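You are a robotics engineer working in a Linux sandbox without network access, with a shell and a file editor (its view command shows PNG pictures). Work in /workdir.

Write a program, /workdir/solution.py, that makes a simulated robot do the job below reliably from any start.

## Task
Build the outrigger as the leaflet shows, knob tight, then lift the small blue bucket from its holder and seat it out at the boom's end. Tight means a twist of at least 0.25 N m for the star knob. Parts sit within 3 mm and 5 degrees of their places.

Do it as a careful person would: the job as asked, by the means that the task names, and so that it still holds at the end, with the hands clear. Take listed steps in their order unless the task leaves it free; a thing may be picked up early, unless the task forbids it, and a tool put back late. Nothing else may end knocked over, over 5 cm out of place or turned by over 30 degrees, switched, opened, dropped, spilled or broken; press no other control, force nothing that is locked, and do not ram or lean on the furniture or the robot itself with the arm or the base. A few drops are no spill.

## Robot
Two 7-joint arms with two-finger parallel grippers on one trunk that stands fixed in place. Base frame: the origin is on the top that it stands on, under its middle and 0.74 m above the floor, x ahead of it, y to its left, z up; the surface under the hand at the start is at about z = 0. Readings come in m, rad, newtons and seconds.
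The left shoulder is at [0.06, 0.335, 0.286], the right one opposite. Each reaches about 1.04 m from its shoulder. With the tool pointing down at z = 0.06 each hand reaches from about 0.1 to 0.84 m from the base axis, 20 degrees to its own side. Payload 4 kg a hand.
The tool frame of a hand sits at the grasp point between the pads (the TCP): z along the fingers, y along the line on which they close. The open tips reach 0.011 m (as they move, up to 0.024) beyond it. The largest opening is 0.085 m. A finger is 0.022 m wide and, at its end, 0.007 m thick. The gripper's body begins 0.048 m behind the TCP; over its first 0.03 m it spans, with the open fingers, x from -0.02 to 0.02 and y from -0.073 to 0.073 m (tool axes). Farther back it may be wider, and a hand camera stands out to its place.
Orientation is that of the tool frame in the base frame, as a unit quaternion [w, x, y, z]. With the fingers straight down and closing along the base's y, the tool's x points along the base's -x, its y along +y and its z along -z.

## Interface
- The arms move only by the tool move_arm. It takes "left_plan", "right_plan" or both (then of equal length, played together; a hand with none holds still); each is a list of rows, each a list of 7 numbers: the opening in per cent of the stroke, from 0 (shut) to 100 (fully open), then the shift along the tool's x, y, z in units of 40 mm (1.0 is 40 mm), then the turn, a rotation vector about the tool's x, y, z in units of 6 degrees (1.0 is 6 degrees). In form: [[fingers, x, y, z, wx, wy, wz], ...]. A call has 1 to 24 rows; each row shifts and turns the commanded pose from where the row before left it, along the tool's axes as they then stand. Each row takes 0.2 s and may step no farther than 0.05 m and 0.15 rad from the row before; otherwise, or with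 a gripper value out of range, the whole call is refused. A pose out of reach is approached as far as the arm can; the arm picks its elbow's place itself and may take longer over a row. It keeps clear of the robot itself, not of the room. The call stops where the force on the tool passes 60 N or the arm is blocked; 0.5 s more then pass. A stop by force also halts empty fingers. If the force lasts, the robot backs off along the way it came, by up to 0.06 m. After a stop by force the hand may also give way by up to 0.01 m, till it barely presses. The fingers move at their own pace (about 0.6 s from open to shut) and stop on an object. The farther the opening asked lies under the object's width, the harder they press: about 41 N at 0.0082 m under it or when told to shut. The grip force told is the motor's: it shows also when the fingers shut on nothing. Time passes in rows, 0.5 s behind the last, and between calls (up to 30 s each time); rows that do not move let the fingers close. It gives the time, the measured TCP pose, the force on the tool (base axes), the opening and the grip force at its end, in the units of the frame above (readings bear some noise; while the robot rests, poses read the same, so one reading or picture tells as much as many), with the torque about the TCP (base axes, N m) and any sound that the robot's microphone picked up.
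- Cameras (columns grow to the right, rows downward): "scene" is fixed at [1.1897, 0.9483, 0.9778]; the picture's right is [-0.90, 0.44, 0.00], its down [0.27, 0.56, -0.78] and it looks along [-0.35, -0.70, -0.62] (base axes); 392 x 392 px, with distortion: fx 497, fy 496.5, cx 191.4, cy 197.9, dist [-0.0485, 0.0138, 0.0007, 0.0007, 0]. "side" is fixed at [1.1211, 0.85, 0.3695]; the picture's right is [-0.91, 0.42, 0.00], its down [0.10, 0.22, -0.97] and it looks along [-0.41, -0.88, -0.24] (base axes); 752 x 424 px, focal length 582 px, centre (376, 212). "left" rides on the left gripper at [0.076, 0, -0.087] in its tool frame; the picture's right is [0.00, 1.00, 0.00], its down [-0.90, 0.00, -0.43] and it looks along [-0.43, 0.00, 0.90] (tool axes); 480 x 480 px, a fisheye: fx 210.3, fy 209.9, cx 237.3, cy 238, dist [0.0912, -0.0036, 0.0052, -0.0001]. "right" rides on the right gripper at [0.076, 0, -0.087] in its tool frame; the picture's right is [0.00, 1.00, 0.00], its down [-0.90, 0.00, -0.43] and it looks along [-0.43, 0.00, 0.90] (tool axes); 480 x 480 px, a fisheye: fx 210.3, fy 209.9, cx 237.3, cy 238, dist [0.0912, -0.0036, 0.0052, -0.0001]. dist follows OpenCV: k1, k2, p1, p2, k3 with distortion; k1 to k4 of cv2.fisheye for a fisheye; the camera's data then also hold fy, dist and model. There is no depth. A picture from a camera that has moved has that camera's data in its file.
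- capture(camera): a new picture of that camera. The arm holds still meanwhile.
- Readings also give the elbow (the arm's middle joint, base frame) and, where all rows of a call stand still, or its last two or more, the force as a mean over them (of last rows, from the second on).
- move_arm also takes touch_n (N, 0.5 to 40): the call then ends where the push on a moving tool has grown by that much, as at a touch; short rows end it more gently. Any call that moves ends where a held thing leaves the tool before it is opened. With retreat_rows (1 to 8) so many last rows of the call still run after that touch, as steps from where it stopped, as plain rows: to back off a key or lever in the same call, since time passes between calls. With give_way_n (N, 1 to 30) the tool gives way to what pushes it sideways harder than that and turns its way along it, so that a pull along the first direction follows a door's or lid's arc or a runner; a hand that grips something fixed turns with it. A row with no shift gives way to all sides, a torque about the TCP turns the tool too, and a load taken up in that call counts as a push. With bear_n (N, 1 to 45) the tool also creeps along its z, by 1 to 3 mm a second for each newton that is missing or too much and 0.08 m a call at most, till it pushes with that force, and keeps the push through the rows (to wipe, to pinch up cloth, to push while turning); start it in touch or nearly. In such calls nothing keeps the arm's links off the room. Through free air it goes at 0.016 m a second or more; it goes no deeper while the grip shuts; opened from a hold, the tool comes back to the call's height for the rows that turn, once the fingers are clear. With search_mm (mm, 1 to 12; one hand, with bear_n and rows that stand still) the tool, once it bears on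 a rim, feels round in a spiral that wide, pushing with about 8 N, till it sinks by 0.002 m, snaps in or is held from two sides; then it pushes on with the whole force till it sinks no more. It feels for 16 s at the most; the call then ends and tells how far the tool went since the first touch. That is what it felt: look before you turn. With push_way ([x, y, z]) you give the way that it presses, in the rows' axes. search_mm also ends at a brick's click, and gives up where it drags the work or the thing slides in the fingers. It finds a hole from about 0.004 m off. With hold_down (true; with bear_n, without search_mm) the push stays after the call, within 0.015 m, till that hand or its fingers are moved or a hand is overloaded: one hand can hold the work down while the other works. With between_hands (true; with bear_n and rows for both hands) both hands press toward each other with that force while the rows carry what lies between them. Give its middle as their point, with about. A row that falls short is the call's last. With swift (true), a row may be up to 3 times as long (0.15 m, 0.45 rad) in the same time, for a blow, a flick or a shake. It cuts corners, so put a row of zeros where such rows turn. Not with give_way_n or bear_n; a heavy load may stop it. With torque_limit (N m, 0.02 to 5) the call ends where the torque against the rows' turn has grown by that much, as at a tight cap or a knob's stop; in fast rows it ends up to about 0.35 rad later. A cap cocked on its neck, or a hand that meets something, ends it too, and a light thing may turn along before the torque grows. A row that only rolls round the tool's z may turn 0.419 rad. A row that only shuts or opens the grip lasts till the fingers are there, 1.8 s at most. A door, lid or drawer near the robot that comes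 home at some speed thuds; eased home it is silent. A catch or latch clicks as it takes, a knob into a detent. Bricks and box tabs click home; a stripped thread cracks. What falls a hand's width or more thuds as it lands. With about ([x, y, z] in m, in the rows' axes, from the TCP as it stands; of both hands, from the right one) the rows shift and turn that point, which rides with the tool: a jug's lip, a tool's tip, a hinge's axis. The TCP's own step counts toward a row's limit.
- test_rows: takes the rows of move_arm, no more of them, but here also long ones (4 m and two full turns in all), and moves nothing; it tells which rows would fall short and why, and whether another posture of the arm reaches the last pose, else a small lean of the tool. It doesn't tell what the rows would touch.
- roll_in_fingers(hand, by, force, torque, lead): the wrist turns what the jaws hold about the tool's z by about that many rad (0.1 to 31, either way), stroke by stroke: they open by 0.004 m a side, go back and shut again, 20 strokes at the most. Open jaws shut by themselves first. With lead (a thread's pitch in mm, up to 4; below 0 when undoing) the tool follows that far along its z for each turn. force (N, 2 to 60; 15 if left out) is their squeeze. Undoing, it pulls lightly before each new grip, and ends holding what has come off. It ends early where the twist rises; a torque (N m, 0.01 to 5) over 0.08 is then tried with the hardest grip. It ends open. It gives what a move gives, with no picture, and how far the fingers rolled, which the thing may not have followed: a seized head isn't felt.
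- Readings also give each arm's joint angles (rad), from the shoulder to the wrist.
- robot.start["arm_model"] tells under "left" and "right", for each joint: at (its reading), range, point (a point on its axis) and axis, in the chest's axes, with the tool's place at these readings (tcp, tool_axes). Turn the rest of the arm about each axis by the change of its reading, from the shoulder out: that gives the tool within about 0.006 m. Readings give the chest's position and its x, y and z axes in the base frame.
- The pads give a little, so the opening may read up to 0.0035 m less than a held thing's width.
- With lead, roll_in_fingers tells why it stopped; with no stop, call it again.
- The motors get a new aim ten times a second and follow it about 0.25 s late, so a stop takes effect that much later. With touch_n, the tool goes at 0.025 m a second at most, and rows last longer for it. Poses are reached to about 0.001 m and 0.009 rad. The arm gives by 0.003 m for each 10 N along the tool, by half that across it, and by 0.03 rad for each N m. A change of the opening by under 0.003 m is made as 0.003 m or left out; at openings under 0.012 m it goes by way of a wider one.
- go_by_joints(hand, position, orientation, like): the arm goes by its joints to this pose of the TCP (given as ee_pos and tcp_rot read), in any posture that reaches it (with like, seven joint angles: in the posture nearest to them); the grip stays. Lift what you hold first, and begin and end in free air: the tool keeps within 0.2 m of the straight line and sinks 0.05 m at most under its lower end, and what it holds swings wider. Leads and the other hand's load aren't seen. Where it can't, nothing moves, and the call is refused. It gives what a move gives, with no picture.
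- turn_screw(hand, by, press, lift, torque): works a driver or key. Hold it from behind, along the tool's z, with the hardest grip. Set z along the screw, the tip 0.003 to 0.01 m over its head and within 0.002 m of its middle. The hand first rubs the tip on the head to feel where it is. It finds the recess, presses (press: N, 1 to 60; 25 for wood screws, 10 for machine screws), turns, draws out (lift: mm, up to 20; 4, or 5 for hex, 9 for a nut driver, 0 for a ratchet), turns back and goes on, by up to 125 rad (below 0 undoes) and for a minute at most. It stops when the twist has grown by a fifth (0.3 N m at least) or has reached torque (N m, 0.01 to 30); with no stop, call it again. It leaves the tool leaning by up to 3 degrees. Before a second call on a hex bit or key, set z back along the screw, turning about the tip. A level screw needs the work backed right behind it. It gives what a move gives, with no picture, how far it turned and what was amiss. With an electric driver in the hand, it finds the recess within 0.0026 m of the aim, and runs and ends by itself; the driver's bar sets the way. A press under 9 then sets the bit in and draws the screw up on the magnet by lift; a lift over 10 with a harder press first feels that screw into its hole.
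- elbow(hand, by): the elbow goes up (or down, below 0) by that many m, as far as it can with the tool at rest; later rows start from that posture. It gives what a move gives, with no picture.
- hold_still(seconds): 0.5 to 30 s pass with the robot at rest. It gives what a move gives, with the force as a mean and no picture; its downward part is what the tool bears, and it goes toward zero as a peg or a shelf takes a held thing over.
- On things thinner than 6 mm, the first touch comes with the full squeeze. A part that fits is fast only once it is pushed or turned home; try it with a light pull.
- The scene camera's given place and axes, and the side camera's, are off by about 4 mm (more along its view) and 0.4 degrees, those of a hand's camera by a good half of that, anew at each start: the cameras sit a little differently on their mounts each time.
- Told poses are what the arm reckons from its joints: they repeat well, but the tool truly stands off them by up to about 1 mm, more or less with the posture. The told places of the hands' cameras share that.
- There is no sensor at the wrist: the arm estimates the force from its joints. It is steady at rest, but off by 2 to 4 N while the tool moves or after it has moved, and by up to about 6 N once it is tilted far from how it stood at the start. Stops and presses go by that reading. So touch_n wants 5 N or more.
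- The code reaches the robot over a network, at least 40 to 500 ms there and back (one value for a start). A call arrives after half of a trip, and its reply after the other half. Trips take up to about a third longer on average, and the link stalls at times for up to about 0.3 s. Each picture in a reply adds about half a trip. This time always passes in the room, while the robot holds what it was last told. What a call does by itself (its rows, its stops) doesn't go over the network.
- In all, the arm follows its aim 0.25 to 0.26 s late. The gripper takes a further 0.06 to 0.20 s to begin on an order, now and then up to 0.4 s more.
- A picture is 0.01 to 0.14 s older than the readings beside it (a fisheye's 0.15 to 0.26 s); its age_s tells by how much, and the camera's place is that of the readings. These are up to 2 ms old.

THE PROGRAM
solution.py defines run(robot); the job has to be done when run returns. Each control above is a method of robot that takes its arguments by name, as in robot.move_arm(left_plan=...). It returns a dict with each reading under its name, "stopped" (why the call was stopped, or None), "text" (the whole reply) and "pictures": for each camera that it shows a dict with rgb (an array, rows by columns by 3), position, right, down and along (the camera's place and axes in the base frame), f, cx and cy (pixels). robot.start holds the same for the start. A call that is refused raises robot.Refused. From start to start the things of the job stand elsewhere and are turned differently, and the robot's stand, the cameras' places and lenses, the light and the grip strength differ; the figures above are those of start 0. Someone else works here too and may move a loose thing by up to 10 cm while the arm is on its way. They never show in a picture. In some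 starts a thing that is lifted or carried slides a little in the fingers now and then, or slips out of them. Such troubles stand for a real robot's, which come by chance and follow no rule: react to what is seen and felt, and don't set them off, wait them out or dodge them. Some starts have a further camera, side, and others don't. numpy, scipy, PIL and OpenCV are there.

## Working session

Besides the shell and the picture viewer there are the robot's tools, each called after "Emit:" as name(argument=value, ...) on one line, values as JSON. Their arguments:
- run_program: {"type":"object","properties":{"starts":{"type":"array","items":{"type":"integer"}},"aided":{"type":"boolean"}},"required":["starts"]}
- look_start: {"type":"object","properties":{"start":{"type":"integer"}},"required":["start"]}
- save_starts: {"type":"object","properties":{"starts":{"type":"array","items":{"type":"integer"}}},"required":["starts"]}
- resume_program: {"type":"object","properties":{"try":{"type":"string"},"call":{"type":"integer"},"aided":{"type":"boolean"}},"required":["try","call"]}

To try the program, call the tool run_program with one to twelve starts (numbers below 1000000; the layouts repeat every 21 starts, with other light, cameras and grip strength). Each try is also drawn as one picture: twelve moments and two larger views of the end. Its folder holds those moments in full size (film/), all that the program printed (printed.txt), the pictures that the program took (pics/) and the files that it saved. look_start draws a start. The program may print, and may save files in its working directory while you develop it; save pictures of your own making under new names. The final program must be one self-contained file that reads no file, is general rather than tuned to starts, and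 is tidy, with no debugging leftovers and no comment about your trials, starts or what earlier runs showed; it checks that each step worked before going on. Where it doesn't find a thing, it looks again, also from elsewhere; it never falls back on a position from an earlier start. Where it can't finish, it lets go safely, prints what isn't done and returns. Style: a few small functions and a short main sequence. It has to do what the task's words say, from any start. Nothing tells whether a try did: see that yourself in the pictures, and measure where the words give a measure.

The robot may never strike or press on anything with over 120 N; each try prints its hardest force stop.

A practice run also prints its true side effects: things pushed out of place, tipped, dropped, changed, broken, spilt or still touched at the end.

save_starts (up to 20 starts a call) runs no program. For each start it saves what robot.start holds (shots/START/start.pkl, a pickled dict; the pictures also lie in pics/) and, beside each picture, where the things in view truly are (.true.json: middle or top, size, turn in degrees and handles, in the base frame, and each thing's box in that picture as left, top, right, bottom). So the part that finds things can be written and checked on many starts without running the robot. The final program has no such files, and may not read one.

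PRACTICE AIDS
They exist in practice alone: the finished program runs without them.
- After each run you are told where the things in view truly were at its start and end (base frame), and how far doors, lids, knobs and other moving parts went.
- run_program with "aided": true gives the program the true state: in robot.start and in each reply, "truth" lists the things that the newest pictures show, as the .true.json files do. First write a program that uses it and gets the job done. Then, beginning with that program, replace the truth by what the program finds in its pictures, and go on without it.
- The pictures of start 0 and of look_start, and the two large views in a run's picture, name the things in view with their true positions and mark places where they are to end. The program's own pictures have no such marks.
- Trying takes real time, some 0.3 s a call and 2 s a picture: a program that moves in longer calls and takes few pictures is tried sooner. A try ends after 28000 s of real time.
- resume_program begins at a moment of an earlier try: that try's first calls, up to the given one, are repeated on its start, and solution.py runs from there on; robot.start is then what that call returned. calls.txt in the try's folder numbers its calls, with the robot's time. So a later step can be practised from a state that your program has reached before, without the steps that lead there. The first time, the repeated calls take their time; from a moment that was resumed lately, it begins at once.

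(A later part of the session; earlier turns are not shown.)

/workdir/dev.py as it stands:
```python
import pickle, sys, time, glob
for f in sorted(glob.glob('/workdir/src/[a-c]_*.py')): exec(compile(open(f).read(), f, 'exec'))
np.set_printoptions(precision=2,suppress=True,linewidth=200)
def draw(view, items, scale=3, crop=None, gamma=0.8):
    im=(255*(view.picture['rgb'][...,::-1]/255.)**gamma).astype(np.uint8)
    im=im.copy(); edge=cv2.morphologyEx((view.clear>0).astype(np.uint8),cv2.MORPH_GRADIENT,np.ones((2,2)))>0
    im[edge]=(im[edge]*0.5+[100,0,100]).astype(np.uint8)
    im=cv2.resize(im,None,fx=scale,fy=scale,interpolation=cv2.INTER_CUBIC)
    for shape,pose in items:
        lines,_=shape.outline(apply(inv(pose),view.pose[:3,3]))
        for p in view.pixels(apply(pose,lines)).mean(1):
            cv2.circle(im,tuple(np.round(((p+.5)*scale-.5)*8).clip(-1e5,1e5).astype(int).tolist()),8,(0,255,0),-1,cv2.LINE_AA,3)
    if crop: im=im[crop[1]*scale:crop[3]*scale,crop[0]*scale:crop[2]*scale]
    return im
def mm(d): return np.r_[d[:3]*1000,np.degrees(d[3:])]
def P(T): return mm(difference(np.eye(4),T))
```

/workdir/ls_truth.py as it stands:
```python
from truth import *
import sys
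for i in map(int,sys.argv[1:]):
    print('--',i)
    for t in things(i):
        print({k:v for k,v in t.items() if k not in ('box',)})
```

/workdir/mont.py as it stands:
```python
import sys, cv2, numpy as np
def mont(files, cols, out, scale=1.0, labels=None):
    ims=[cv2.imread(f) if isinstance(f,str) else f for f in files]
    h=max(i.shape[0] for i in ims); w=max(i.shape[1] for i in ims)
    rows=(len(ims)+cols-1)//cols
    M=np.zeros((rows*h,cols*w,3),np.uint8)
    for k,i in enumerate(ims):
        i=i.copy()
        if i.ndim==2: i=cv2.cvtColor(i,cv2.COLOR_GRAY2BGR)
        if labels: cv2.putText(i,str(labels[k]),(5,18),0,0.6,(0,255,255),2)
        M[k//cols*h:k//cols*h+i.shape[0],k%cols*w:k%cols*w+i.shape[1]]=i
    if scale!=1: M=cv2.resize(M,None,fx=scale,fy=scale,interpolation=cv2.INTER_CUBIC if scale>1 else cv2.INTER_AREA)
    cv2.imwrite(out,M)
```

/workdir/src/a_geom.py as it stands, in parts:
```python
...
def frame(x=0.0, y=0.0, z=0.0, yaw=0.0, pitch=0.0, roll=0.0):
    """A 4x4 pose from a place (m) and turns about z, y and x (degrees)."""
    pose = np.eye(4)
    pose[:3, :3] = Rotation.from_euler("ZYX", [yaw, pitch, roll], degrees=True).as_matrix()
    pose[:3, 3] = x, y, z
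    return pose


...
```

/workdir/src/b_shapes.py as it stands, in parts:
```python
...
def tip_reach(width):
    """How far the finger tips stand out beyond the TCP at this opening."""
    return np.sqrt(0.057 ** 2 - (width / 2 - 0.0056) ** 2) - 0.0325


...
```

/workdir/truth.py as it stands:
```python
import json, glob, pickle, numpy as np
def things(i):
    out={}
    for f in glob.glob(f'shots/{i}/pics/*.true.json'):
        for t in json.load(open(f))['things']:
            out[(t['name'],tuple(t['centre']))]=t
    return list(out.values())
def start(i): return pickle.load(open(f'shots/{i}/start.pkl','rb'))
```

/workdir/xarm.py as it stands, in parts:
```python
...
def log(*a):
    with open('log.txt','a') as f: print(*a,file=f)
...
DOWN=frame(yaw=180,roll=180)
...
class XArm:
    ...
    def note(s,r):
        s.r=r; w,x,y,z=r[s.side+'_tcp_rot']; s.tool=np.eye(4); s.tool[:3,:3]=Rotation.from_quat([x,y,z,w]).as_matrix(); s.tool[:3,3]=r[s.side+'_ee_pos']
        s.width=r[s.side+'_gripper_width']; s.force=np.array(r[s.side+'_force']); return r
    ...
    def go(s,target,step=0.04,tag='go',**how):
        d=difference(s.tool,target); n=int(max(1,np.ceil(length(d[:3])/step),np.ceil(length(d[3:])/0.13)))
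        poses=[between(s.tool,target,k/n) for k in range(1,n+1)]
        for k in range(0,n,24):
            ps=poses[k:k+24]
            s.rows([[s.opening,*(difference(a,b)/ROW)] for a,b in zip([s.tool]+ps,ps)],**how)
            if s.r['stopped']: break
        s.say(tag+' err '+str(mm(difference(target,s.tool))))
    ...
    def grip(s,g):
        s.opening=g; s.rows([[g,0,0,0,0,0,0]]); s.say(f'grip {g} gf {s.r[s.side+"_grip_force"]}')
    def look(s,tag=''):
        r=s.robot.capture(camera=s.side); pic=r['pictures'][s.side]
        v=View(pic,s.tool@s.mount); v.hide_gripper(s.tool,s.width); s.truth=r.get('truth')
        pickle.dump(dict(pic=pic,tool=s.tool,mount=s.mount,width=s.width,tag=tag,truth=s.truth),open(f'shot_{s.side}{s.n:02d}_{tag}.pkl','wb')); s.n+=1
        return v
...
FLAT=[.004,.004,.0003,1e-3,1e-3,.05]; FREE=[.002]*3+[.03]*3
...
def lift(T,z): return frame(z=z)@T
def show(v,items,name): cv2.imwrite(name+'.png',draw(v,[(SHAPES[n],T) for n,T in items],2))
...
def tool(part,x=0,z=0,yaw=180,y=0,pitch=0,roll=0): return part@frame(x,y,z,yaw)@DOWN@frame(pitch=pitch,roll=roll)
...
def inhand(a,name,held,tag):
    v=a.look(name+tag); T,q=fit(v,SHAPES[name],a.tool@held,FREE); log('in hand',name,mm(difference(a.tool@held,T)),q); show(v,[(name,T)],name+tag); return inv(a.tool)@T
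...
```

```bash
cd /workdir/runs/014_start0 && grep -v 'TEXT' log.txt | cut -c1-130; python -c "
import sys; sys.path.insert(0,'/workdir')
from mont import mont
mont(['sleeve_table.png','sleeve_hover.png','sleeve_set.png','bucket_held.png','bucket_in.png','bucket_set.png'],3,'/workdir/v/a.png',0.66)"
```

```text
approach dir [-0. -0. -1.]
go err [ 0.01 -0.    0.5   0.    0.    0.  ] | [605.6   61.7  195.1   -0.25  -1.15 -90.48] w 0.0345 F [-0.5 -1.9 -2.8] M [0.31, -0
go err [ 0.38  0.5   0.3  -0.04 -0.23  0.1 ] | [691.2  118.4  149.7    0.33  -0.   161.  ] w 0.0345 F [-0.5 -2.  -1.1] M [0.36, -0
go err [-0.13 -0.06 -0.4  -0.04 -0.23 -0.01] | [690.9  119.1  112.4    0.33  -0.   161.11] w 0.0345 F [-0.8 -2.6 -0.1] M [0.52, -0
sleeve [691.2  119.57  -0.21   0.     0.02 -17.14] 1.0
go err [ 0.2  -0.62 -0.21  0.05  0.36 -0.01] | [691.6  120.1   82.    -0.49  -0.   162.86] w 0.0345 F [-0.5 -2.9 -0.3] M [0.51, -0
go err [ 0.12  0.46  0.79  0.06 -0.34  0.1 ] | [691.2  119.1   61.     0.49  -0.16 162.75] w 0.0345 F [-1.1 -0.8  1.1] M [0.18, -0
grip 0 gf 40.9 | [691.3  119.1   61.4    0.33  -0.16 162.75] w 0.0157 F [-0.9 -0.9  1.2] M [0.19, -0.25, 0.31] t 370.1 stop None q
go err [-1.05  0.33 -0.4  -0.    0.   -0.  ] | [690.2  119.1  171.8    0.33  -0.16 162.75] w 0.0157 F [ 0.5 -0.9 -2.6] M [0.21, 0.
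weight [-1.6  0.1  3.7]
in hand sleeve [-0.67 -0.29 -0.87 -0.27 -0.02 -0.04] 1.0
go err [-0.43 -0.27 -0.01  0.07 -0.06 -0.08] | [531.2  -16.1  178.5    0.33  -0.65 161.11] w 0.0157 F [-1.5 -2.  -1.1] M [0.4, -0.
go err [ 0.74 -0.24  0.58  0.07 -0.06 -0.08] | [532.3  -16.5  177.9    0.33  -0.65 161.11] w 0.0157 F [-4.  -1.6 -0.6] M [0.29, -0
in hand sleeve [ 2.51  0.41 -2.26  0.81 -0.27  0.26] 1.0
go err [-0.21  0.61 -0.44 -0.17  0.15  0.22] | [529.2  -15.8  174.2    0.65   0.81 160.55] w 0.0157 F [-0.1 -1.  -0.5] M [0.28, -0
insert err [-0.4  -0.28  0.86 -0.08  0.02  0.22] | [529.3  -14.9  130.9    0.81   0.65 160.55] w 0.0157 F [-1.3 -1.4 -0.1] M [0.42
sleeve rel seat [-0.38  0.18 -3.86 -0.08 -0.02 -0.22]
in hand sleeve [-0.47 -0.14 -0.36  0.07 -0.26  0.12] 1.0
grip 40 gf 0.1 | [529.5  -15.   131.     0.65   0.65 160.55] w 0.0345 F [ 0.5 -2.8  0.3] M [0.47, -0.04, 0.12] t 381.5 stop None q
go err [-0.2   0.29 -0.9   0.    0.   -0.  ] | [529.5  -15.   161.9    0.65   0.65 160.55] w 0.0345 F [-1.4 -1.5 -0.4] M [0.45, -0
go err [ 0.74  0.58  0.6  -0.11  0.02  0.  ] | [530.   -15.8  201.3    0.65   0.81 160.55] w 0.0345 F [-1.3 -0.8 -1.6] M [0.21, -0
sleeve seated [ 0.33  0.52 -1.78  0.1   0.03  0.26] 1.0
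approach dir [ 0.33 -0.08 -0.94]
go err [ 0.16 -0.16  0.2   0.09 -0.13 -0.  ] | [530.2  -15.7  201.1    0.81   0.65 160.55] w 0.0345 F [-0.6 -1.6 -0.3] M [0.29, -0
go err [-1.41 -1.76 -1.47  0.21  0.16 -0.26] | [836.3  152.4  150.9  -29.27   3.2  164.52] w 0.0345 F [-1.3 -2.6  0.2] M [0.31, -0
go err [ 0.04  0.46 -0.5   0.11  0.15  0.3 ] | [820.8  153.8  108.5  -29.17   3.19 163.96] w 0.0345 F [-0.2 -2.2  0.3] M [0.39, -0
sleeve [843.27 150.57  -0.07   0.01   0.01 -13.16] 1.0
go err [ 0.79 -0.45  0.25 -0.27 -0.36 -0.16] | [832.2  153.6   79.8  -28.42   3.7  164.66] w 0.0345 F [ 0.2 -1.9  0. ] M [0.33, -0
go err [ 0.08 -0.26 -0.85  0.1   0.18  0.03] | [837.8  152.1   61.8  -29.25   3.19 164.41] w 0.0345 F [-2.4 -2.3  0.5] M [0.28, -0
grip 0 gf 41.2 | [837.6  152.2   61.6  -29.25   3.19 164.41] w 0.0157 F [-2.7 -2.3  0.2] M [0.25, -0.52, 0.31] t 393.7 stop None q
go err [ 0.16  0.27  0.06 -0.01 -0.11 -0.  ] | [837.7  151.9  171.6  -29.09   3.19 164.44] w 0.0157 F [ 0.5 -1.8  1.2] M [0.38, -0
weight [-2.9 -0.5 -0.7]
in hand sleeve [-0.05  0.56 -0.35  0.13  0.46 -0.03] 1.0
go err [ 0.34  0.23  0.74  0.12 -0.23 -0.24] | [673.5  -14.8  177.4  -29.6    3.36 164.47] w 0.0157 F [-2.  -0.2  0.6] M [0.0, -0.
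go err [ 0.04  0.08  0.84 -0.03  0.13  0.21] | [673.3  -14.6  177.2  -30.03   3.52 163.91] w 0.0157 F [-2.9 -1.5  1.6] M [0.3, -0.
in hand sleeve [ 0.01  0.23 -0.25  0.22 -0.06 -0.05] 1.0
go err [-0.09 -0.34 -0.12  0.38  0.3  -0.21] | [673.   -14.1  171.3  -30.3    3.37 164.45] w 0.0157 F [-1.2 -1.2  1.8] M [0.34, -0
insert err [ 11.79  -0.37 -29.84  -0.25   0.49   0.16] | [673.7  -14.1  161.3  -30.4    4.2  163.94] w 0.0157 F [-2.8 -0.8  3.6] M
sleeve rel seat [ 1.09  0.28 29.13 -0.17 -0.49 -0.23]
search | [682.8  -14.6  125.7  -18.68   2.86 166.3 ] w 0.0151 F [-3.  -2.3  3. ] M [0.11, -0.34, 0.18] t 411.0 stop stopped in row
sleeve rel seat [ 1.14  1.77 -6.81 -0.33  7.69  0.47]
in hand sleeve [-0.21 -0.17 -0.15 -0.    0.06 -0.02] 1.0
grip 40 gf 0.1 | [682.9  -14.5  124.4  -18.52   3.03 166.32] w 0.0345 F [-1.3  0.7  1.4] M [-0.06, -0.26, 0.1] t 412.3 stop None q
go err [-0.67 -0.17  0.    0.01  0.11  0.  ] | [675.9  -12.4  153.5  -18.68   3.03 166.3 ] w 0.0345 F [-1.2 -1.4  1. ] M [0.17, -0
go err [ 0.22  0.59 -0.35 -0.03 -0.12  0.11] | [675.9  -13.   193.9  -18.5    3.03 166.21] w 0.0345 F [-1.8  0.   0.1] M [0.14, -0
sleeve seated [-0.19  1.16 -1.96 -0.03  0.12  0.2 ] 1.0
approach dir [ 0.5  -0.22 -0.84]
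go err [ 0.26 -0.16  0.06 -0.    0.   -0.  ] | [676.2  -12.9  193.9  -18.5    3.03 166.21] w 0.0345 F [-1.6 -0.1  2.4] M [0.1, -0.
go err [ 0.29 -0.13 -0.05  0.08 -0.1  -0.11] | [846.3  -18.4  150.2  -44.36   9.45 150.23] w 0.0345 F [-1.8 -3.1  1.8] M [0.5, -0.
go err [ 0.07  0.39  1.18 -0.08  0.15  0.21] | [821.7   -7.9  100.4  -44.6    9.59 149.79] w 0.0345 F [-1.3 -2.8  1.2] M [0.38, -0
sleeve [853.61 -20.43   0.01  -0.     0.01 -24.36] 0.9078947368421053
go err [ 1.62 -1.35 -2.52  0.24  0.13 -0.33] | [836.3  -11.1   79.2  -44.69   9.45 150.26] w 0.0345 F [-1.8 -2.  -0.1] M [0.4, -0.
go err [-1.09 -0.38  0.4  -0.05 -0.06  0.08] | [845.2  -16.2   58.5  -44.3    9.6  149.86] w 0.0345 F [-2.7 -2.6  1.7] M [0.43, -0
grip 0 gf 41.0 | [845.   -17.5   58.3  -44.45   9.59 149.83] w 0.0159 F [-1.9 -1.2  4.3] M [0.35, -0.18, 0.31] t 424.4 stop None q
go err [-1.74 -0.97  1.26 -0.06 -0.11  0.1 ] | [844.7  -16.3  166.3  -44.27   9.59 149.76] w 0.0159 F [-3.  -3.6  2.3] M [0.6, -0.
weight [ 0.3  1.  -0.6]
in hand sleeve [ 0.24 -0.54  0.05  0.4   0.18 -0.  ] 0.6363636363636364
go err [ 0.76  0.98 -0.09 -0.17 -0.2   0.1 ] | [596.5  -87.2  174.7  -44.33  10.24 149.94] w 0.0159 F [-0.9 -2.1  1.7] M [0.4, -0.
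go err [ 0.2  -0.46  0.38  0.06  0.16 -0.42] | [596.9  -85.8  174.   -44.93  10.27 150.36] w 0.0159 F [-1.8 -2.5  2. ] M [0.36, -0
in hand sleeve [-0.   -0.01  0.05  0.01 -0.   -0.  ] 0.5454545454545454
go err [-0.27  0.65 -0.22  0.25 -0.19  0.34] | [595.8  -86.5  167.2  -44.45   9.59 149.83] w 0.0159 F [-1.6 -3.8  1.4] M [0.56, -0
insert err [ 1.76 -1.15 -2.61  0.07  0.12 -0.06] | [596.9  -85.   128.3  -44.84  10.09 150.05] w 0.0159 F [-1.2  0.3  7.2] M [0.73
sleeve rel seat [ 0.16  1.22  0.16  0.03 -0.12  0.09]
in hand sleeve [-0.01  0.06 -0.12 -0.04 -0.    0.  ] 1.0
grip 40 gf 0.1 | [596.6  -85.1  128.1  -44.96   9.92 149.91] w 0.0336 F [-1.1 -0.6  1.9] M [0.1, -0.12, 0.3] t 436.9 stop None q [
go err [-1.22  1.26  2.36 -0.14 -0.05 -0.02] | [581.3  -79.5  150.5  -44.84  10.09 149.91] w 0.0336 F [-2.9 -5.7  2. ] M [0.95, -0
go err [ 0.46 -0.88  0.18 -0.15 -0.22 -0.07] | [582.1  -78.9  190.6  -44.51  10.25 150.01] w 0.0336 F [-2.6 -3.   0.3] M [0.45, -0
sleeve seated [ 0.39  0.76 -0.95 -0.14 -0.13 -0.03] 1.0
go err [ 0.39 -0.92  0.   -0.12 -0.44 -0.09] | [499.2  299.4  300.    -0.    -0.46 -29.91] w 0.0336 F [-1.5 -1.2 -2.3] M [0.15, -0
approach dir [ 0.15  0.01 -0.99]
go err [ 0.   0.  -0.1  0.   0.   0. ] | [ 604.6  -318.6   319.2    -0.13    0.25   89.84] w 0.0429 F [ 2.1 -0.6 -0.2] M [0.1, 0.4
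go err [ 0.1   0.97 -0.35  0.11 -0.25  0.09] | [ 519.6  -477.1   280.2    -6.41   -7.18   92.73] w 0.0429 F [ 0.1 -0.8  2. ] M [0.
go err [ 0.48 -0.88  0.76 -0.06 -0.1   0.08] | [ 509.8  -478.    223.5    -6.41   -6.93   92.74] w 0.0429 F [1.3 0.9 1.2] M [-0.12
bucket [ 595.37 -472.65   13.81    0.     -0.03   93.  ] 0.6260162601626016
go err [ 0.17  0.58 -0.12 -0.    0.16  0.06] | [ 516.4  -477.    164.6    -6.67   -6.8    92.74] w 0.0429 F [-0.2  0.9 -0.3] M [-0
go err [ 0.26  0.05 -0.02 -0.    0.15 -0.1 ] | [ 519.9  -476.9   144.8    -6.67   -6.8    92.9 ] w 0.0429 F [ 1.1  1.8 -0.3] M [-0
grip 0 gf 41.1 | [ 520.3  -476.8   145.5    -6.93   -7.19   92.8 ] w 0.0087 F [1.9 1.4 1.3] M [-0.13, 0.23, -0.03] t 453.1 stop No
go err [-0.36 -0.62  1.31 -0.57  0.06 -0.08] | [ 521.1  -476.4   294.3    -6.54   -6.67   92.91] w 0.0087 F [ 0.3  1.3 -0.6] M [-0
weight [0.8 0.5 0.3]
in hand bucket [ 0.1   3.18 -0.78 -0.74  0.2  -0.  ] 0.5490196078431373
go err [-0.56  0.19 -0.43  0.02  0.02 -0.25] | [534.5  -16.   294.7   -6.37  -6.5   90.08] w 0.0087 F [3.3 2.1 0.2] M [-0.25, 0.5,
go err [-0.16  0.46  0.04 -0.06 -0.19  0.33] | [534.3  -16.4  273.3   -6.11  -6.62  89.51] w 0.0087 F [ 1.8 -0.3  0. ] M [-0.04, 0
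in hand bucket [-0.16  0.54  0.06  0.12  0.11 -0.  ] 0.5196078431372549
go err [ 0.26  0.44  0.14  0.15  0.21 -0.19] | [534.6  -16.9  266.    -6.63  -6.63  89.98] w 0.0087 F [ 2.7 -0.1  1.3] M [0.05, 0.
insert err [-0.05 -1.   -2.07  0.63  0.07  0.14] | [535.7  -16.6  202.4   -6.88  -7.13  89.64] w 0.0087 F [0.2 0.9 3.9] M [-0.14, 
bucket rel seat [-0.26 -2.16 -0.02 -0.63  0.05 -0.15]
in hand bucket [ 0.98 -2.03 -0.9  -0.02 -0.53  0.  ] 0.5048543689320388
grip 50 gf 0.0 | [535.8  -17.2  200.2   -6.36  -6.49  89.59] w 0.0423 F [ 0.5 -0.4  1.5] M [0.09, 0.35, 0.08] t 464.8 stop None q 
go err [ 0.11  0.36 -0.37 -0.    0.    0.  ] | [524.   -17.4  279.7   -6.36  -6.49  89.59] w 0.0423 F [1.8 1.2 0.8] M [-0.12, 0.42
bucket seated [ 0.62 -4.54 -2.08 -0.48 -0.41  0.  ] 0.6991869918699187
```

View /workdir/v/a.png

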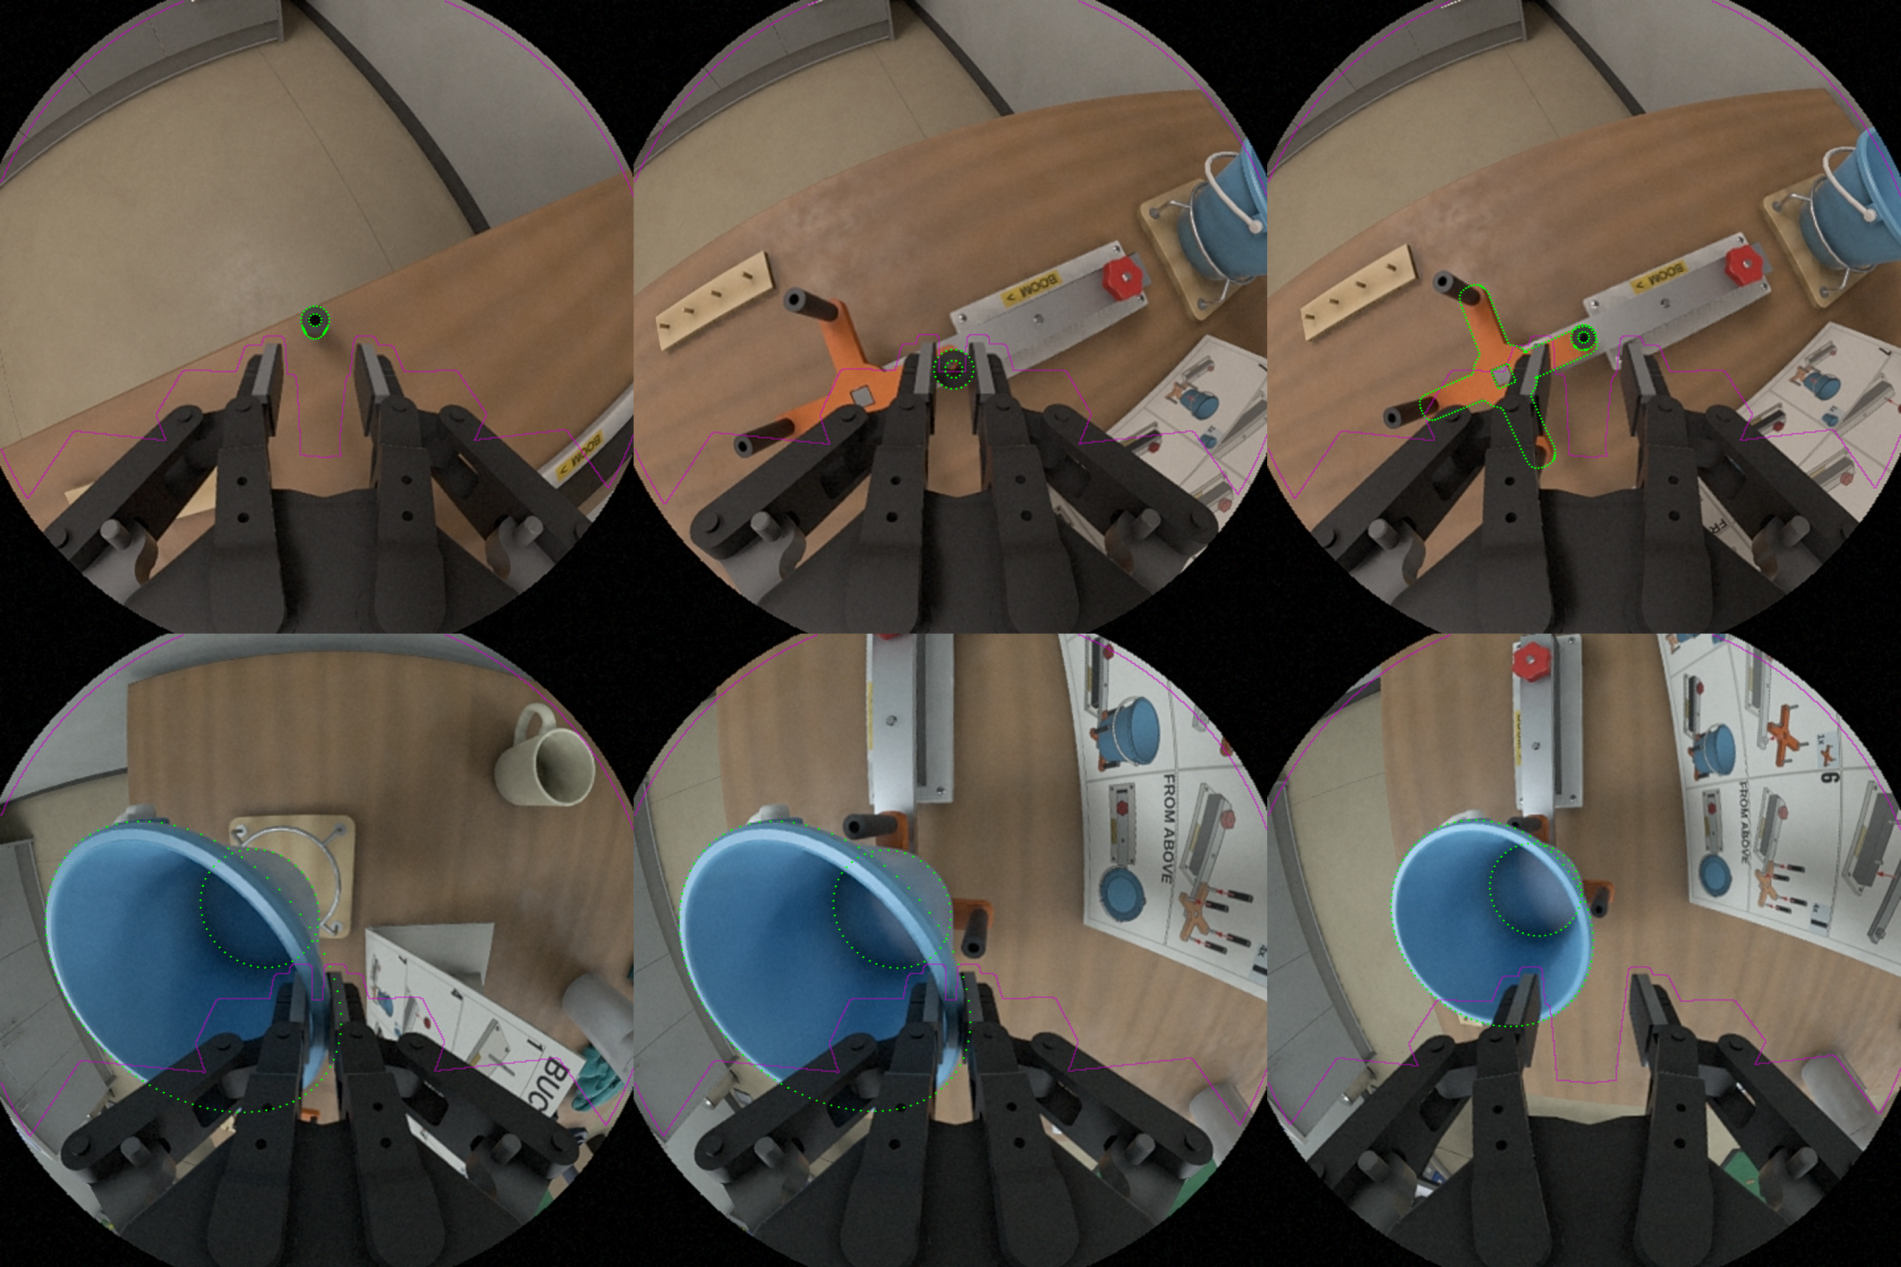

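```bash
cd /workdir && python ls_truth.py 6 27 | cut -c1-170; cat > t9.py <<'E'
from truth import *
for i in range(21):
    T=things(i); row=[]
    for n in ('riser block','boom','star knob','carrier cross','small bucket'):
        for t in T:
            if t['name']==n:
                c=np.array(t['centre']); y=np.radians(t['yaw']); u=np.array([np.cos(y),np.sin(y)])
                ds=[c[:2]-np.array([.06,s*.335]) for s in (1,-1)]
                row.append(f"{n[:6]} "+'/'.join(f"{np.hypot(*d):.2f}" for d in ds)+(f" perp {min(abs(u[0]*d[1]-u[1]*d[0]) for d in ds):.2f}" if n in('riser block','boom') else ''))
    row.append('sl '+' '.join(f"{min(np.hypot(t['centre'][0]-.06,t['centre'][1]-s*.335) for s in (1,-1)):.2f}" for t in T if t['name']=='guide sleeve'))
    print(i,' | '.join(row))
E
python t9.py
```

```text
-- 6
{'name': 'riser block', 'centre': [0.732, -0.142, 0.016], 'size': [0.19, 0.036, 0.032], 'yaw': 71.0, 'tilt': 0, 'foot_top_z': [0.0, 0.032]}
{'name': 'boom', 'centre': [0.817, -0.232, 0.013], 'size': [0.31, 0.034, 0.025], 'yaw': 91.0, 'tilt': 0, 'foot_top_z': [0.0, 0.025]}
{'name': 'carrier cross', 'centre': [0.601, 0.186, 0.024], 'size': [0.17, 0.17, 0.048], 'yaw': 51.0, 'tilt': 0, 'foot_top_z': [0.0, 0.048]}
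{'name': 'small bucket', 'centre': [0.677, -0.428, 0.082], 'size': [0.162, 0.159, 0.136], 'yaw': 92.0, 'tilt': 0, 'foot_top_z': [0.014, 0.15]}
{'name': 'guide sleeve', 'centre': [0.676, -0.262, 0.008], 'size': [0.016, 0.015, 0.058], 'yaw': 63.0, 'tilt': 90, 'foot_top_z': [-0.001, 0.017]}
{'name': 'guide sleeve', 'centre': [0.548, -0.037, 0.029], 'size': [0.016, 0.015, 0.058], 'yaw': -43.0, 'tilt': 0, 'foot_top_z': [0.0, 0.058]}
{'name': 'guide sleeve', 'centre': [0.762, 0.26, 0.039], 'size': [0.016, 0.015, 0.058], 'yaw': -37.0, 'tilt': 0, 'foot_top_z': [0.01, 0.068]}
{'name': 'guide sleeve', 'centre': [0.727, 0.349, 0.029], 'size': [0.016, 0.015, 0.058], 'yaw': 134.0, 'tilt': 0, 'foot_top_z': [0.0, 0.058]}
{'name': 'star knob', 'centre': [0.834, -0.527, 0.009], 'size': [0.04, 0.04, 0.018], 'yaw': 153.0, 'tilt': 0, 'foot_top_z': [0.0, 0.018]}
{'name': 'outrigger leaflet', 'centre': [0.408, -0.222, 0.133], 'size': [0.42, 0.193, 0.265], 'yaw': 89.0, 'tilt': 0, 'foot_top_z': [0.0, 0.265]}
{'name': 'small bucket handle', 'centre': [0.732, -0.426, 0.109], 'handles': [[0.764, -0.425, 0.094]], 'moves': 'turns', 'axis': [0.04, -1.0, 0.0], 'pivot': [0.677, -0.42
{'name': 'calculator', 'centre': [0.31, 0.35, 0.01], 'size': [0.1, 0.145, 0.02], 'yaw': 104.0, 'tilt': 0, 'foot_top_z': [0.0, 0.02]}
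{'name': 'small bucket holder', 'centre': [0.677, -0.428, 0.03], 'size': [0.17, 0.17, 0.059], 'yaw': 92.0, 'tilt': 0, 'foot_top_z': [0.0, 0.059]}
{'name': 'peg strip', 'centre': [0.771, 0.167, 0.013], 'size': [0.2, 0.05, 0.026], 'yaw': 84.0, 'tilt': 0, 'foot_top_z': [0.0, 0.026]}
-- 27
{'name': 'riser block', 'centre': [0.732, -0.142, 0.016], 'size': [0.19, 0.036, 0.032], 'yaw': 71.0, 'tilt': 0, 'foot_top_z': [0.0, 0.032]}
{'name': 'boom', 'centre': [0.817, -0.232, 0.013], 'size': [0.31, 0.034, 0.025], 'yaw': 91.0, 'tilt': 0, 'foot_top_z': [0.0, 0.025]}
{'name': 'carrier cross', 'centre': [0.601, 0.186, 0.024], 'size': [0.17, 0.17, 0.048], 'yaw': 51.0, 'tilt': 0, 'foot_top_z': [0.0, 0.048]}
{'name': 'small bucket', 'centre': [0.677, -0.428, 0.082], 'size': [0.162, 0.159, 0.136], 'yaw': 92.0, 'tilt': 0, 'foot_top_z': [0.014, 0.15]}
{'name': 'guide sleeve', 'centre': [0.676, -0.262, 0.008], 'size': [0.016, 0.015, 0.058], 'yaw': 63.0, 'tilt': 90, 'foot_top_z': [-0.001, 0.017]}
{'name': 'guide sleeve', 'centre': [0.548, -0.037, 0.029], 'size': [0.016, 0.015, 0.058], 'yaw': -43.0, 'tilt': 0, 'foot_top_z': [0.0, 0.058]}
{'name': 'guide sleeve', 'centre': [0.762, 0.26, 0.039], 'size': [0.016, 0.015, 0.058], 'yaw': -37.0, 'tilt': 0, 'foot_top_z': [0.01, 0.068]}
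{'name': 'guide sleeve', 'centre': [0.727, 0.349, 0.029], 'size': [0.016, 0.015, 0.058], 'yaw': 134.0, 'tilt': 0, 'foot_top_z': [0.0, 0.058]}
{'name': 'star knob', 'centre': [0.834, -0.527, 0.009], 'size': [0.04, 0.04, 0.018], 'yaw': 153.0, 'tilt': 0, 'foot_top_z': [0.0, 0.018]}
{'name': 'outrigger leaflet', 'centre': [0.408, -0.222, 0.133], 'size': [0.42, 0.193, 0.265], 'yaw': 89.0, 'tilt': 0, 'foot_top_z': [0.0, 0.265]}
{'name': 'small bucket handle', 'centre': [0.732, -0.426, 0.109], 'handles': [[0.764, -0.425, 0.094]], 'moves': 'turns', 'axis': [0.04, -1.0, 0.0], 'pivot': [0.677, -0.42
{'name': 'small bucket holder', 'centre': [0.677, -0.428, 0.03], 'size': [0.17, 0.17, 0.059], 'yaw': 92.0, 'tilt': 0, 'foot_top_z': [0.0, 0.059]}
{'name': 'calculator', 'centre': [0.31, 0.35, 0.01], 'size': [0.1, 0.145, 0.02], 'yaw': 104.0, 'tilt': 0, 'foot_top_z': [0.0, 0.02]}
{'name': 'peg strip', 'centre': [0.771, 0.167, 0.013], 'size': [0.2, 0.05, 0.026], 'yaw': 84.0, 'tilt': 0, 'foot_top_z': [0.0, 0.026]}
0 riser  0.65/0.51 perp 0.46 | boom 0.85/0.72 perp 0.67 | star k 1.04/0.72 | carrie 0.47/0.80 | small  0.97/0.55 | sl 0.85 0.80 0.67 0.65
1 riser  0.69/0.64 perp 0.21 | boom 0.66/0.72 perp 0.26 | star k 0.90/0.79 | carrie 0.28/0.55 | small  0.90/0.59 | sl 0.43 0.50 0.11 0.48
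2 riser  0.52/0.64 perp 0.15 | boom 0.61/0.73 perp 0.26 | star k 0.89/0.81 | carrie 0.20/0.52 | small  0.86/0.69 | sl 0.25 0.42 0.46 0.33
3 riser  0.82/0.65 perp 0.63 | boom 0.96/0.75 perp 0.75 | star k 1.12/0.75 | carrie 0.48/0.75 | small  0.95/0.52 | sl 0.70 0.72 0.65 0.60
4 riser  0.42/0.47 perp 0.26 | boom 0.64/0.70 perp 0.13 | star k 0.74/0.66 | carrie 0.20/0.52 | small  0.86/0.59 | sl 0.46 0.38 0.48 0.28
5 riser  0.57/0.51 perp 0.40 | boom 0.80/0.44 perp 0.33 | star k 0.88/0.35 | carrie 0.65/0.76 | small  0.79/0.19 | sl 0.39 0.86 0.56 0.48
6 riser  0.82/0.70 perp 0.57 | boom 0.95/0.76 perp 0.75 | star k 1.16/0.80 | carrie 0.56/0.75 | small  0.98/0.62 | sl 0.62 0.57 0.71 0.67
7 riser  0.90/0.65 perp 0.63 | boom 0.86/0.75 perp 0.72 | star k 1.06/0.71 | carrie 0.55/0.74 | small  1.00/0.58 | sl 0.57 0.72 0.62 0.51
8 riser  0.96/0.42 perp 0.13 | boom 1.17/0.56 perp 0.56 | star k 1.15/0.50 | carrie 0.89/0.49 | small  1.13/0.46 | sl 0.38 0.70 0.59 0.75
9 riser  0.61/0.62 perp 0.00 | boom 0.63/0.71 perp 0.18 | star k 0.85/0.74 | carrie 0.28/0.49 | small  0.88/0.64 | sl 0.52 0.41 0.34 0.45
10 riser  0.65/0.19 perp 0.05 | boom 0.81/0.34 perp 0.05 | star k 0.74/0.12 | carrie 0.84/0.67 | small  0.50/0.18 | sl 0.32 0.50 0.51 0.47
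11 riser  0.64/0.63 perp 0.05 | boom 0.66/0.69 perp 0.22 | star k 0.89/0.77 | carrie 0.18/0.52 | small  0.88/0.64 | sl 0.42 0.20 0.49 0.47
12 riser  0.62/0.42 perp 0.05 | boom 0.63/0.65 perp 0.21 | star k 0.84/0.71 | carrie 0.32/0.52 | small  0.90/0.62 | sl 0.24 0.27 0.41 0.26
13 riser  0.71/0.63 perp 0.05 | boom 0.92/0.78 perp 0.75 | star k 0.92/0.68 | carrie 0.55/0.84 | small  1.05/0.67 | sl 0.71 0.75 0.50 0.62
14 riser  0.66/0.63 perp 0.22 | boom 0.61/0.70 perp 0.20 | star k 0.86/0.77 | carrie 0.26/0.45 | small  0.87/0.64 | sl 0.63 0.42 0.20 0.45
15 riser  0.69/0.51 perp 0.48 | boom 0.79/0.34 perp 0.05 | star k 0.65/0.32 | carrie 0.90/0.81 | small  0.52/0.16 | sl 0.63 0.38 0.65 0.66
16 riser  0.64/0.62 perp 0.16 | boom 0.56/0.68 perp 0.21 | star k 0.78/0.76 | carrie 0.34/0.54 | small  0.88/0.64 | sl 0.47 0.56 0.51 0.47
17 riser  0.88/0.64 perp 0.62 | boom 0.93/0.75 perp 0.73 | star k 1.08/0.71 | carrie 0.66/0.69 | small  0.98/0.55 | sl 0.71 0.81 0.53 0.60
18 riser  0.86/0.66 perp 0.61 | boom 0.90/0.78 perp 0.75 | star k 1.05/0.71 | carrie 0.56/0.82 | small  0.96/0.52 | sl 0.55 0.73 0.66 0.76
19 riser  0.64/0.59 perp 0.11 | boom 0.51/0.64 perp 0.15 | star k 0.77/0.71 | carrie 0.23/0.53 | small  0.86/0.52 | sl 0.41 0.27 0.30 0.11
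20 riser  0.64/0.61 perp 0.29 | boom 0.90/0.77 perp 0.69 | star k 0.82/0.71 | carrie 0.46/0.66 | small  1.00/0.58 | sl 0.55 0.64 0.61 0.69
```

```bash
cd /workdir && cat > solution.py <<'E'
import sys; sys.path.insert(0, '/workdir')
from xarm import *
def run(robot):
    a = XArm(robot, 'right', 100)
    boom=frame(.817,-.232,0,91)
    a.go(frame(.6,-.27,.3,-89)@DOWN); a.note(robot.elbow(hand='right',by=0.1))
    for roll,x in ((11,-0.04),(18,-0.04)):
        w=0.046
        ztip=0.0015+(w/2+0.007)*np.sin(np.radians(roll))
        G=frame(x,0,ztip,180)@frame(roll=roll)@DOWN@frame(z=-tip_reach(w))
        log('dir',(boom@G)[:3,2]); a.opening=54
        a.go(lift(boom@G@frame(z=-.05),.04)); a.go(boom@G@frame(z=-.05)); v=a.look('boom')
        boom,q=fit(v,SHAPES['boom'],boom,FLAT); log('boom',P(boom),q)
        g=boom@G; a.go(g@frame(z=-.02)); a.go(g,touch_n=10); a.grip(0)
        held=inv(a.tool)@boom@frame(x,0,.006)@frame(roll=-roll)@frame(-x,0,-.006)
        a.go(lift(a.tool,.05)); v=a.look('held')
        T,q=fit(v,SHAPES['boom'],a.tool@held,[.003]*3+[.1,.03,.03]); show(v,[('boom',T)],f'held{roll}'); held=inv(a.tool)@T; log('held',P(inv(T)@a.tool@inv(DOWN)),q,'boom',P(T))
        a.go(frame(-.05,0,0)@a.tool); a.go(frame(.05,0,0)@a.tool); held=inhand(a,'boom',held,'again')
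        a.go(lift(a.tool,-.047),touch_n=8); a.grip(54); a.go(a.tool@frame(z=-.05)); v=a.look('boom')
        boom,q=fit(v,SHAPES['boom'],boom,FLAT); log('boom',P(boom),q)
    log(robot.test_rows(right_plan=[[50,0,0,-2,0,0,0],[50,10,0,0,0,0,0],[50,-10,10,0,0,0,0]]))
    log(robot.test_rows(right_plan=[[50,0,0,-2,0,0,0],[50,-5,-10,-3,0,0,0],[50,-5,0,0,0,0,0]]))
    log(robot.test_rows(right_plan=[[50,0,0,-2,0,0,0],[50,0,0,0,0,0,-25]]))
E
python - <<'E'
import sys; sys.path.insert(0,'/workdir')
from xarm import *
print((frame(.817,-.232,0,91)@frame(0,0,0,180)@frame(roll=11)@DOWN)[:3,2])
E
```

```text
[ 0.19  0.   -0.98]
```

Emit:
run_program(starts=[6], aided=true)

```text
start 6: the program ran to its end; ended at 33 s after 35 calls; force stops 0; side effects: none; picture: runs/015_start6/film.png
truly, at the start (base frame, m): riser block middle [0.732, -0.142, 0.016], turned 71.0 degrees; boom middle [0.817, -0.232, 0.013], turned 91.0 degrees; carrier cross middle [0.601, 0.186, 0.024], turned 51.0 degrees; small bucket middle [0.677, -0.428, 0.082], turned 92.0 degrees; guide sleeve middle [0.676, -0.262, 0.008], turned 63.0 degrees; guide sleeve middle [0.548, -0.037, 0.029], turned -43.0 degrees; guide sleeve middle [0.762, 0.26, 0.039], turned -37.0 degrees; guide sleeve middle [0.727, 0.349, 0.029], turned 134.0 degrees; star knob middle [0.834, -0.527, 0.009], turned 153.0 degrees; outrigger leaflet middle [0.408, -0.222, 0.133], turned 89.0 degrees; small bucket handle middle [0.732, -0.426, 0.109], turned to -25.0 degrees (shut -25.0, open 205.0); calculator middle [0.31, 0.35, 0.01], turned 104.0 degrees; small bucket holder middle [0.677, -0.428, 0.03], turned 92.0 degrees; peg strip middle [0.771, 0.167, 0.013], turned 84.0 degrees
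truly, at the end (base frame, m): riser block middle [0.732, -0.142, 0.016], turned 71.0 degrees; boom middle [0.833, -0.231, 0.013], turned 93.0 degrees; carrier cross middle [0.601, 0.186, 0.024], turned 51.0 degrees; small bucket middle [0.677, -0.428, 0.082], turned 92.0 degrees; guide sleeve middle [0.676, -0.262, 0.008], turned 63.0 degrees; guide sleeve middle [0.548, -0.037, 0.029], turned -43.0 degrees; guide sleeve middle [0.762, 0.26, 0.039], turned -37.0 degrees; guide sleeve middle [0.727, 0.349, 0.029], turned 134.0 degrees; star knob middle [0.834, -0.527, 0.009], turned 153.0 degrees; small bucket handle middle [0.732, -0.426, 0.109], turned to -25.0 degrees (shut -25.0, open 205.0); small bucket holder middle [0.677, -0.428, 0.03], turned 92.0 degrees; outrigger leaflet middle [0.408, -0.222, 0.133], turned 89.0 degrees; calculator middle [0.31, 0.35, 0.01], turned 104.0 degrees; peg strip middle [0.771, 0.167, 0.013], turned 84.0 degrees
truly, parts that move: small bucket handle turns from -25 (shut) to 205 (open) degrees: -25 at the start, -25 to -25 on the way, -25 at the end
```

```bash
cd /workdir/runs/015_start6 && grep -v 'TEXT' log.txt | cut -c1-600 | sed 's/ M \[.*q \[/ q [/'; python -c "
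import sys; sys.path.insert(0,'/workdir')
from mont import mont
mont(['held11.png','held18.png'],2,'/workdir/v/a.png',0.7)"
```

```text
go err [ 0.21 -0.5   1.2   0.08 -0.08  0.11] | [ 599.5  -269.8   298.8    -0.13    0.    -89.11] w 0.0852 F [ 1.9 -1.3 -0.2] q [-0.255, 0.698, -0.803, 1.065, 0.482, 1.555, 1.161]
dir [ 0.19  0.   -0.98]
go err [-0.08  0.8  -0.47  0.04 -0.02  0.1 ] | [ 804.7  -272.3   118.3     8.65   -8.52  -88.81] w 0.0464 F [ 2.4  0.6 -0.4] q [0.031, 1.126, -0.194, 0.604, 0.202, 1.232, 1.44]
go err [-0.77 -0.23  0.55 -0.12 -0.03  0.1 ] | [ 803.9  -273.     77.1     8.78   -8.65  -88.8 ] w 0.0461 F [ 1.6 -0.1  0.5] q [0.026, 1.152, -0.19, 0.681, 0.208, 1.127, 1.428]
boom [ 817.61 -231.75    0.73   -0.     -0.02   90.42] 0.9644268774703557
go err [ 0.71  1.32 -2.13 -0.02  0.26  0.12] | [ 810.8  -271.1    51.3     8.91   -8.4   -89.37] w 0.0464 F [ 1.4 -0.8  1.1] q [0.03, 1.206, -0.188, 0.642, 0.206, 1.112, 1.422]
go err [ 0.29 -1.89  2.2   0.06 -0.45 -0.11] | [ 812.3  -271.5    26.8     8.27   -8.91  -89.21] w 0.0461 F [ 0.8 -0.6  0.5] q [0.037, 1.241, -0.178, 0.641, 0.213, 1.082, 1.415]
grip 0 gf 27.1 | [ 813.   -272.1    27.7     8.4    -8.53  -89.22] w 0.0348 F [2.4 0.9 1.6] q [0.035, 1.243, -0.182, 0.634, 0.211, 1.087, 1.421]
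go err [ 0.03 -3.22  4.07  0.41 -0.25  0.06] | [ 810.6  -272.1    73.1     7.89   -8.4   -89.33] w 0.0348 F [ 3.1 -0.9 -6.3] q [0.038, 1.194, -0.183, 0.595, 0.208, 1.182, 1.426]
held [ -39.26    3.05   28.45   -0.67  -12.98 -179.42] 0.9814814814814815 boom [ 814.48 -232.78   44.84   -1.59   -1.72   90.3 ]
go err [ 0.06  2.38 -3.53 -0.33 -0.01  0.08] | [ 762.3  -272.     77.      8.15   -8.66  -89.39] w 0.0348 F [ 1.7 -0.3 -4.5] q [0.017, 1.033, -0.185, 0.951, 0.218, 0.988, 1.375]
go err [ 0.82 -0.7   2.1   0.16  0.18 -0.15] | [ 812.   -271.2    74.8     8.15   -8.4   -89.24] w 0.0348 F [ 2.   0.6 -5.7] q [0.037, 1.194, -0.188, 0.59, 0.209, 1.183, 1.428]
in hand boom [0.03 0.07 0.03 0.34 0.15 0.  ] 0.9722222222222222
go err [-0.41  1.08 -1.43 -0.24 -0.08 -0.01] | [ 812.8  -271.6    29.4     8.27   -8.66  -89.22] w 0.0348 F [ 1.8  1.5 -4.5] q [0.035, 1.239, -0.183, 0.635, 0.213, 1.089, 1.419]
grip 54 gf 0.1 | [ 813.1  -271.8    30.7     8.41   -8.66  -89.3 ] w 0.0456 F [ 2.2  0.4 -0.3] q [0.035, 1.239, -0.183, 0.632, 0.213, 1.093, 1.419]
go err [-0.1  -0.41  0.23  0.09 -0.07 -0.09] | [ 803.3  -271.8    79.5     8.27   -8.66  -89.22] w 0.0456 F [ 1.2 -0.2 -1.4] q [0.03, 1.152, -0.188, 0.672, 0.211, 1.141, 1.417]
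boom [ 815.56 -232.3     0.88    0.02   -0.05   90.33] 0.9803149606299213
dir [ 0.31  0.   -0.95]
go err [-0.11 -0.06  0.58 -0.04  0.05  0.08] | [ 793.7  -272.6   119.3    14.29  -14.04  -88.94] w 0.0456 F [ 1.9 -0.2 -1.9] q [0.01, 0.977, -0.187, 0.962, 0.229, 0.904, 1.37]
go err [-0.21  2.6  -2.76 -0.37  0.06  0.  ] | [ 795.2  -272.7    83.3    14.55  -14.29  -88.83] w 0.0456 F [ 3.  -1.1  1.1] q [0.012, 1.018, -0.178, 1.0, 0.239, 0.822, 1.358]
boom [ 816.98 -238.7     1.04    0.     -0.04   92.86] 0.26436781609195403
go err [ 0.83 -3.14  2.47  0.44  0.02 -0.01] | [ 803.8  -278.6    48.2    14.08  -13.32  -86.39] w 0.0456 F [ 0.9  0.5 -0.8] q [-0.007, 1.093, -0.197, 0.949, 0.246, 0.812, 1.419]
go err [-0.29 -0.09 -0.23 -0.13  0.05  0.24] | [ 812.1  -279.3    32.7    14.6   -13.71  -86.58] w 0.0456 F [3.4 0.4 0.5] q [-0.007, 1.129, -0.195, 0.925, 0.248, 0.791, 1.421]
grip 0 gf 22.6 | [ 814.2  -279.4    36.1    14.6   -13.97  -86.48] w 0.0 F [ 0.7 -1.2  2.4] q [-0.005, 1.127, -0.195, 0.916, 0.248, 0.796, 1.421]
go err [ 0.06 -2.27  3.04  0.34  0.17  0.03] | [ 813.   -279.4    82.5    14.46  -13.57  -86.52] w 0.0 F [ 2.4 -0.6  0. ] q [-0.009, 1.07, -0.209, 0.883, 0.241, 0.892, 1.431]
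held [ -40.02  -16.69   40.44   -1.39   35.68 -176.3 ] 0.5877862595419847 boom [ 824.64 -238.     41.68  -30.55  -33.73   88.37]
go err [-0.07 -0.7  -0.12 -0.17 -0.02  0.08] | [ 762.3  -279.5    82.4    14.6   -13.71  -86.58] w 0.0 F [ 2.4  0.1 -1.2] q [-0.01, 0.942, -0.176, 1.169, 0.223, 0.731, 1.401]
go err [ 0.38 -0.17  1.53  0.32  0.03 -0.16] | [ 812.6  -279.1    80.9    14.34  -13.46  -86.45] w 0.0 F [ 0.1  0.3 -0.1] q [-0.002, 1.072, -0.188, 0.881, 0.215, 0.892, 1.445]
in hand boom [-0.   -0.24 -1.08 -0.63  0.22  0.02] 0.6062992125984252
go err [-0.42  0.85 -1.41 -0.15 -0.02  0.08] | [ 813.   -279.5    35.5    14.46  -13.57  -86.52] w 0.0 F [ 1.3 -0.6  2.1] q [0.0, 1.127, -0.178, 0.915, 0.225, 0.801, 1.433]
grip 54 gf 0.0 | [ 813.   -279.6    35.     14.47  -13.84  -86.58] w 0.0464 F [ 2.8  0.5 -0.8] q [0.002, 1.127, -0.178, 0.916, 0.227, 0.798, 1.433]
go err [-0.46 -0.66 -0.1  -0.   -0.   -0.  ] | [ 796.8  -280.8    82.4    14.47  -13.84  -86.58] w 0.0464 F [ 1.3 -0.1 -1.7] q [-0.009, 1.025, -0.188, 0.984, 0.223, 0.833, 1.428]
boom [ 821.95 -229.52    1.01    0.01   -0.05   92.62] 0.26294820717131473
{'stopped': None, 'text': 'right hand would fall short: row 2, 3 (row 2: joint 4 at its end (1 is at the shoulder); short by 0.041 m and 0.0 rad; no clear posture reaches the last pose from here)', 'right hand would fall short': 'row 2, 3 (row 2: joint 4 at its end (1 is at the shoulder); short by 0.041 m and 0.0 rad; no clear posture reaches the last pose from here)', 'truth': [{'name': 'riser block', 'centre': [0.732, -0.142, 0.016], 'size': [0.19, 0.036, 0.032], 'yaw': 71.0, 'tilt': 0, 'foot_top_z': [0.0, 0.032]}, {'name': 'boom', 'centre': [0.833, -0.231, 0.013], 'size': [0.31, 0.034, 0.02
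{'stopped': None, 'text': 'every row is in reach', 'every row is in reach': '', 'truth': [{'name': 'riser block', 'centre': [0.732, -0.142, 0.016], 'size': [0.19, 0.036, 0.032], 'yaw': 71.0, 'tilt': 0, 'foot_top_z': [0.0, 0.032]}, {'name': 'boom', 'centre': [0.833, -0.231, 0.013], 'size': [0.31, 0.034, 0.025], 'yaw': 93.0, 'tilt': 0, 'foot_top_z': [0.0, 0.025]}, {'name': 'carrier cross', 'centre': [0.601, 0.186, 0.024], 'size': [0.17, 0.17, 0.048], 'yaw': 51.0, 'tilt': 0, 'foot_top_z': [0.0, 0.048]}, {'name': 'small bucket', 'centre': [0.677, -0.428, 0.082], 'size': [0.162, 0.159, 0.136], 'yaw
{'stopped': None, 'text': 'right hand would fall short: row 2 (row 2: joint 7 at its end (1 is at the shoulder); short by 0.0 m and 0.506 rad; another posture of the arm reaches the last pose)', 'right hand would fall short': 'row 2 (row 2: joint 7 at its end (1 is at the shoulder); short by 0.0 m and 0.506 rad; another posture of the arm reaches the last pose)', 'truth': [{'name': 'riser block', 'centre': [0.732, -0.142, 0.016], 'size': [0.19, 0.036, 0.032], 'yaw': 71.0, 'tilt': 0, 'foot_top_z': [0.0, 0.032]}, {'name': 'boom', 'centre': [0.833, -0.231, 0.013], 'size': [0.31, 0.034, 0.025], 'y
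```

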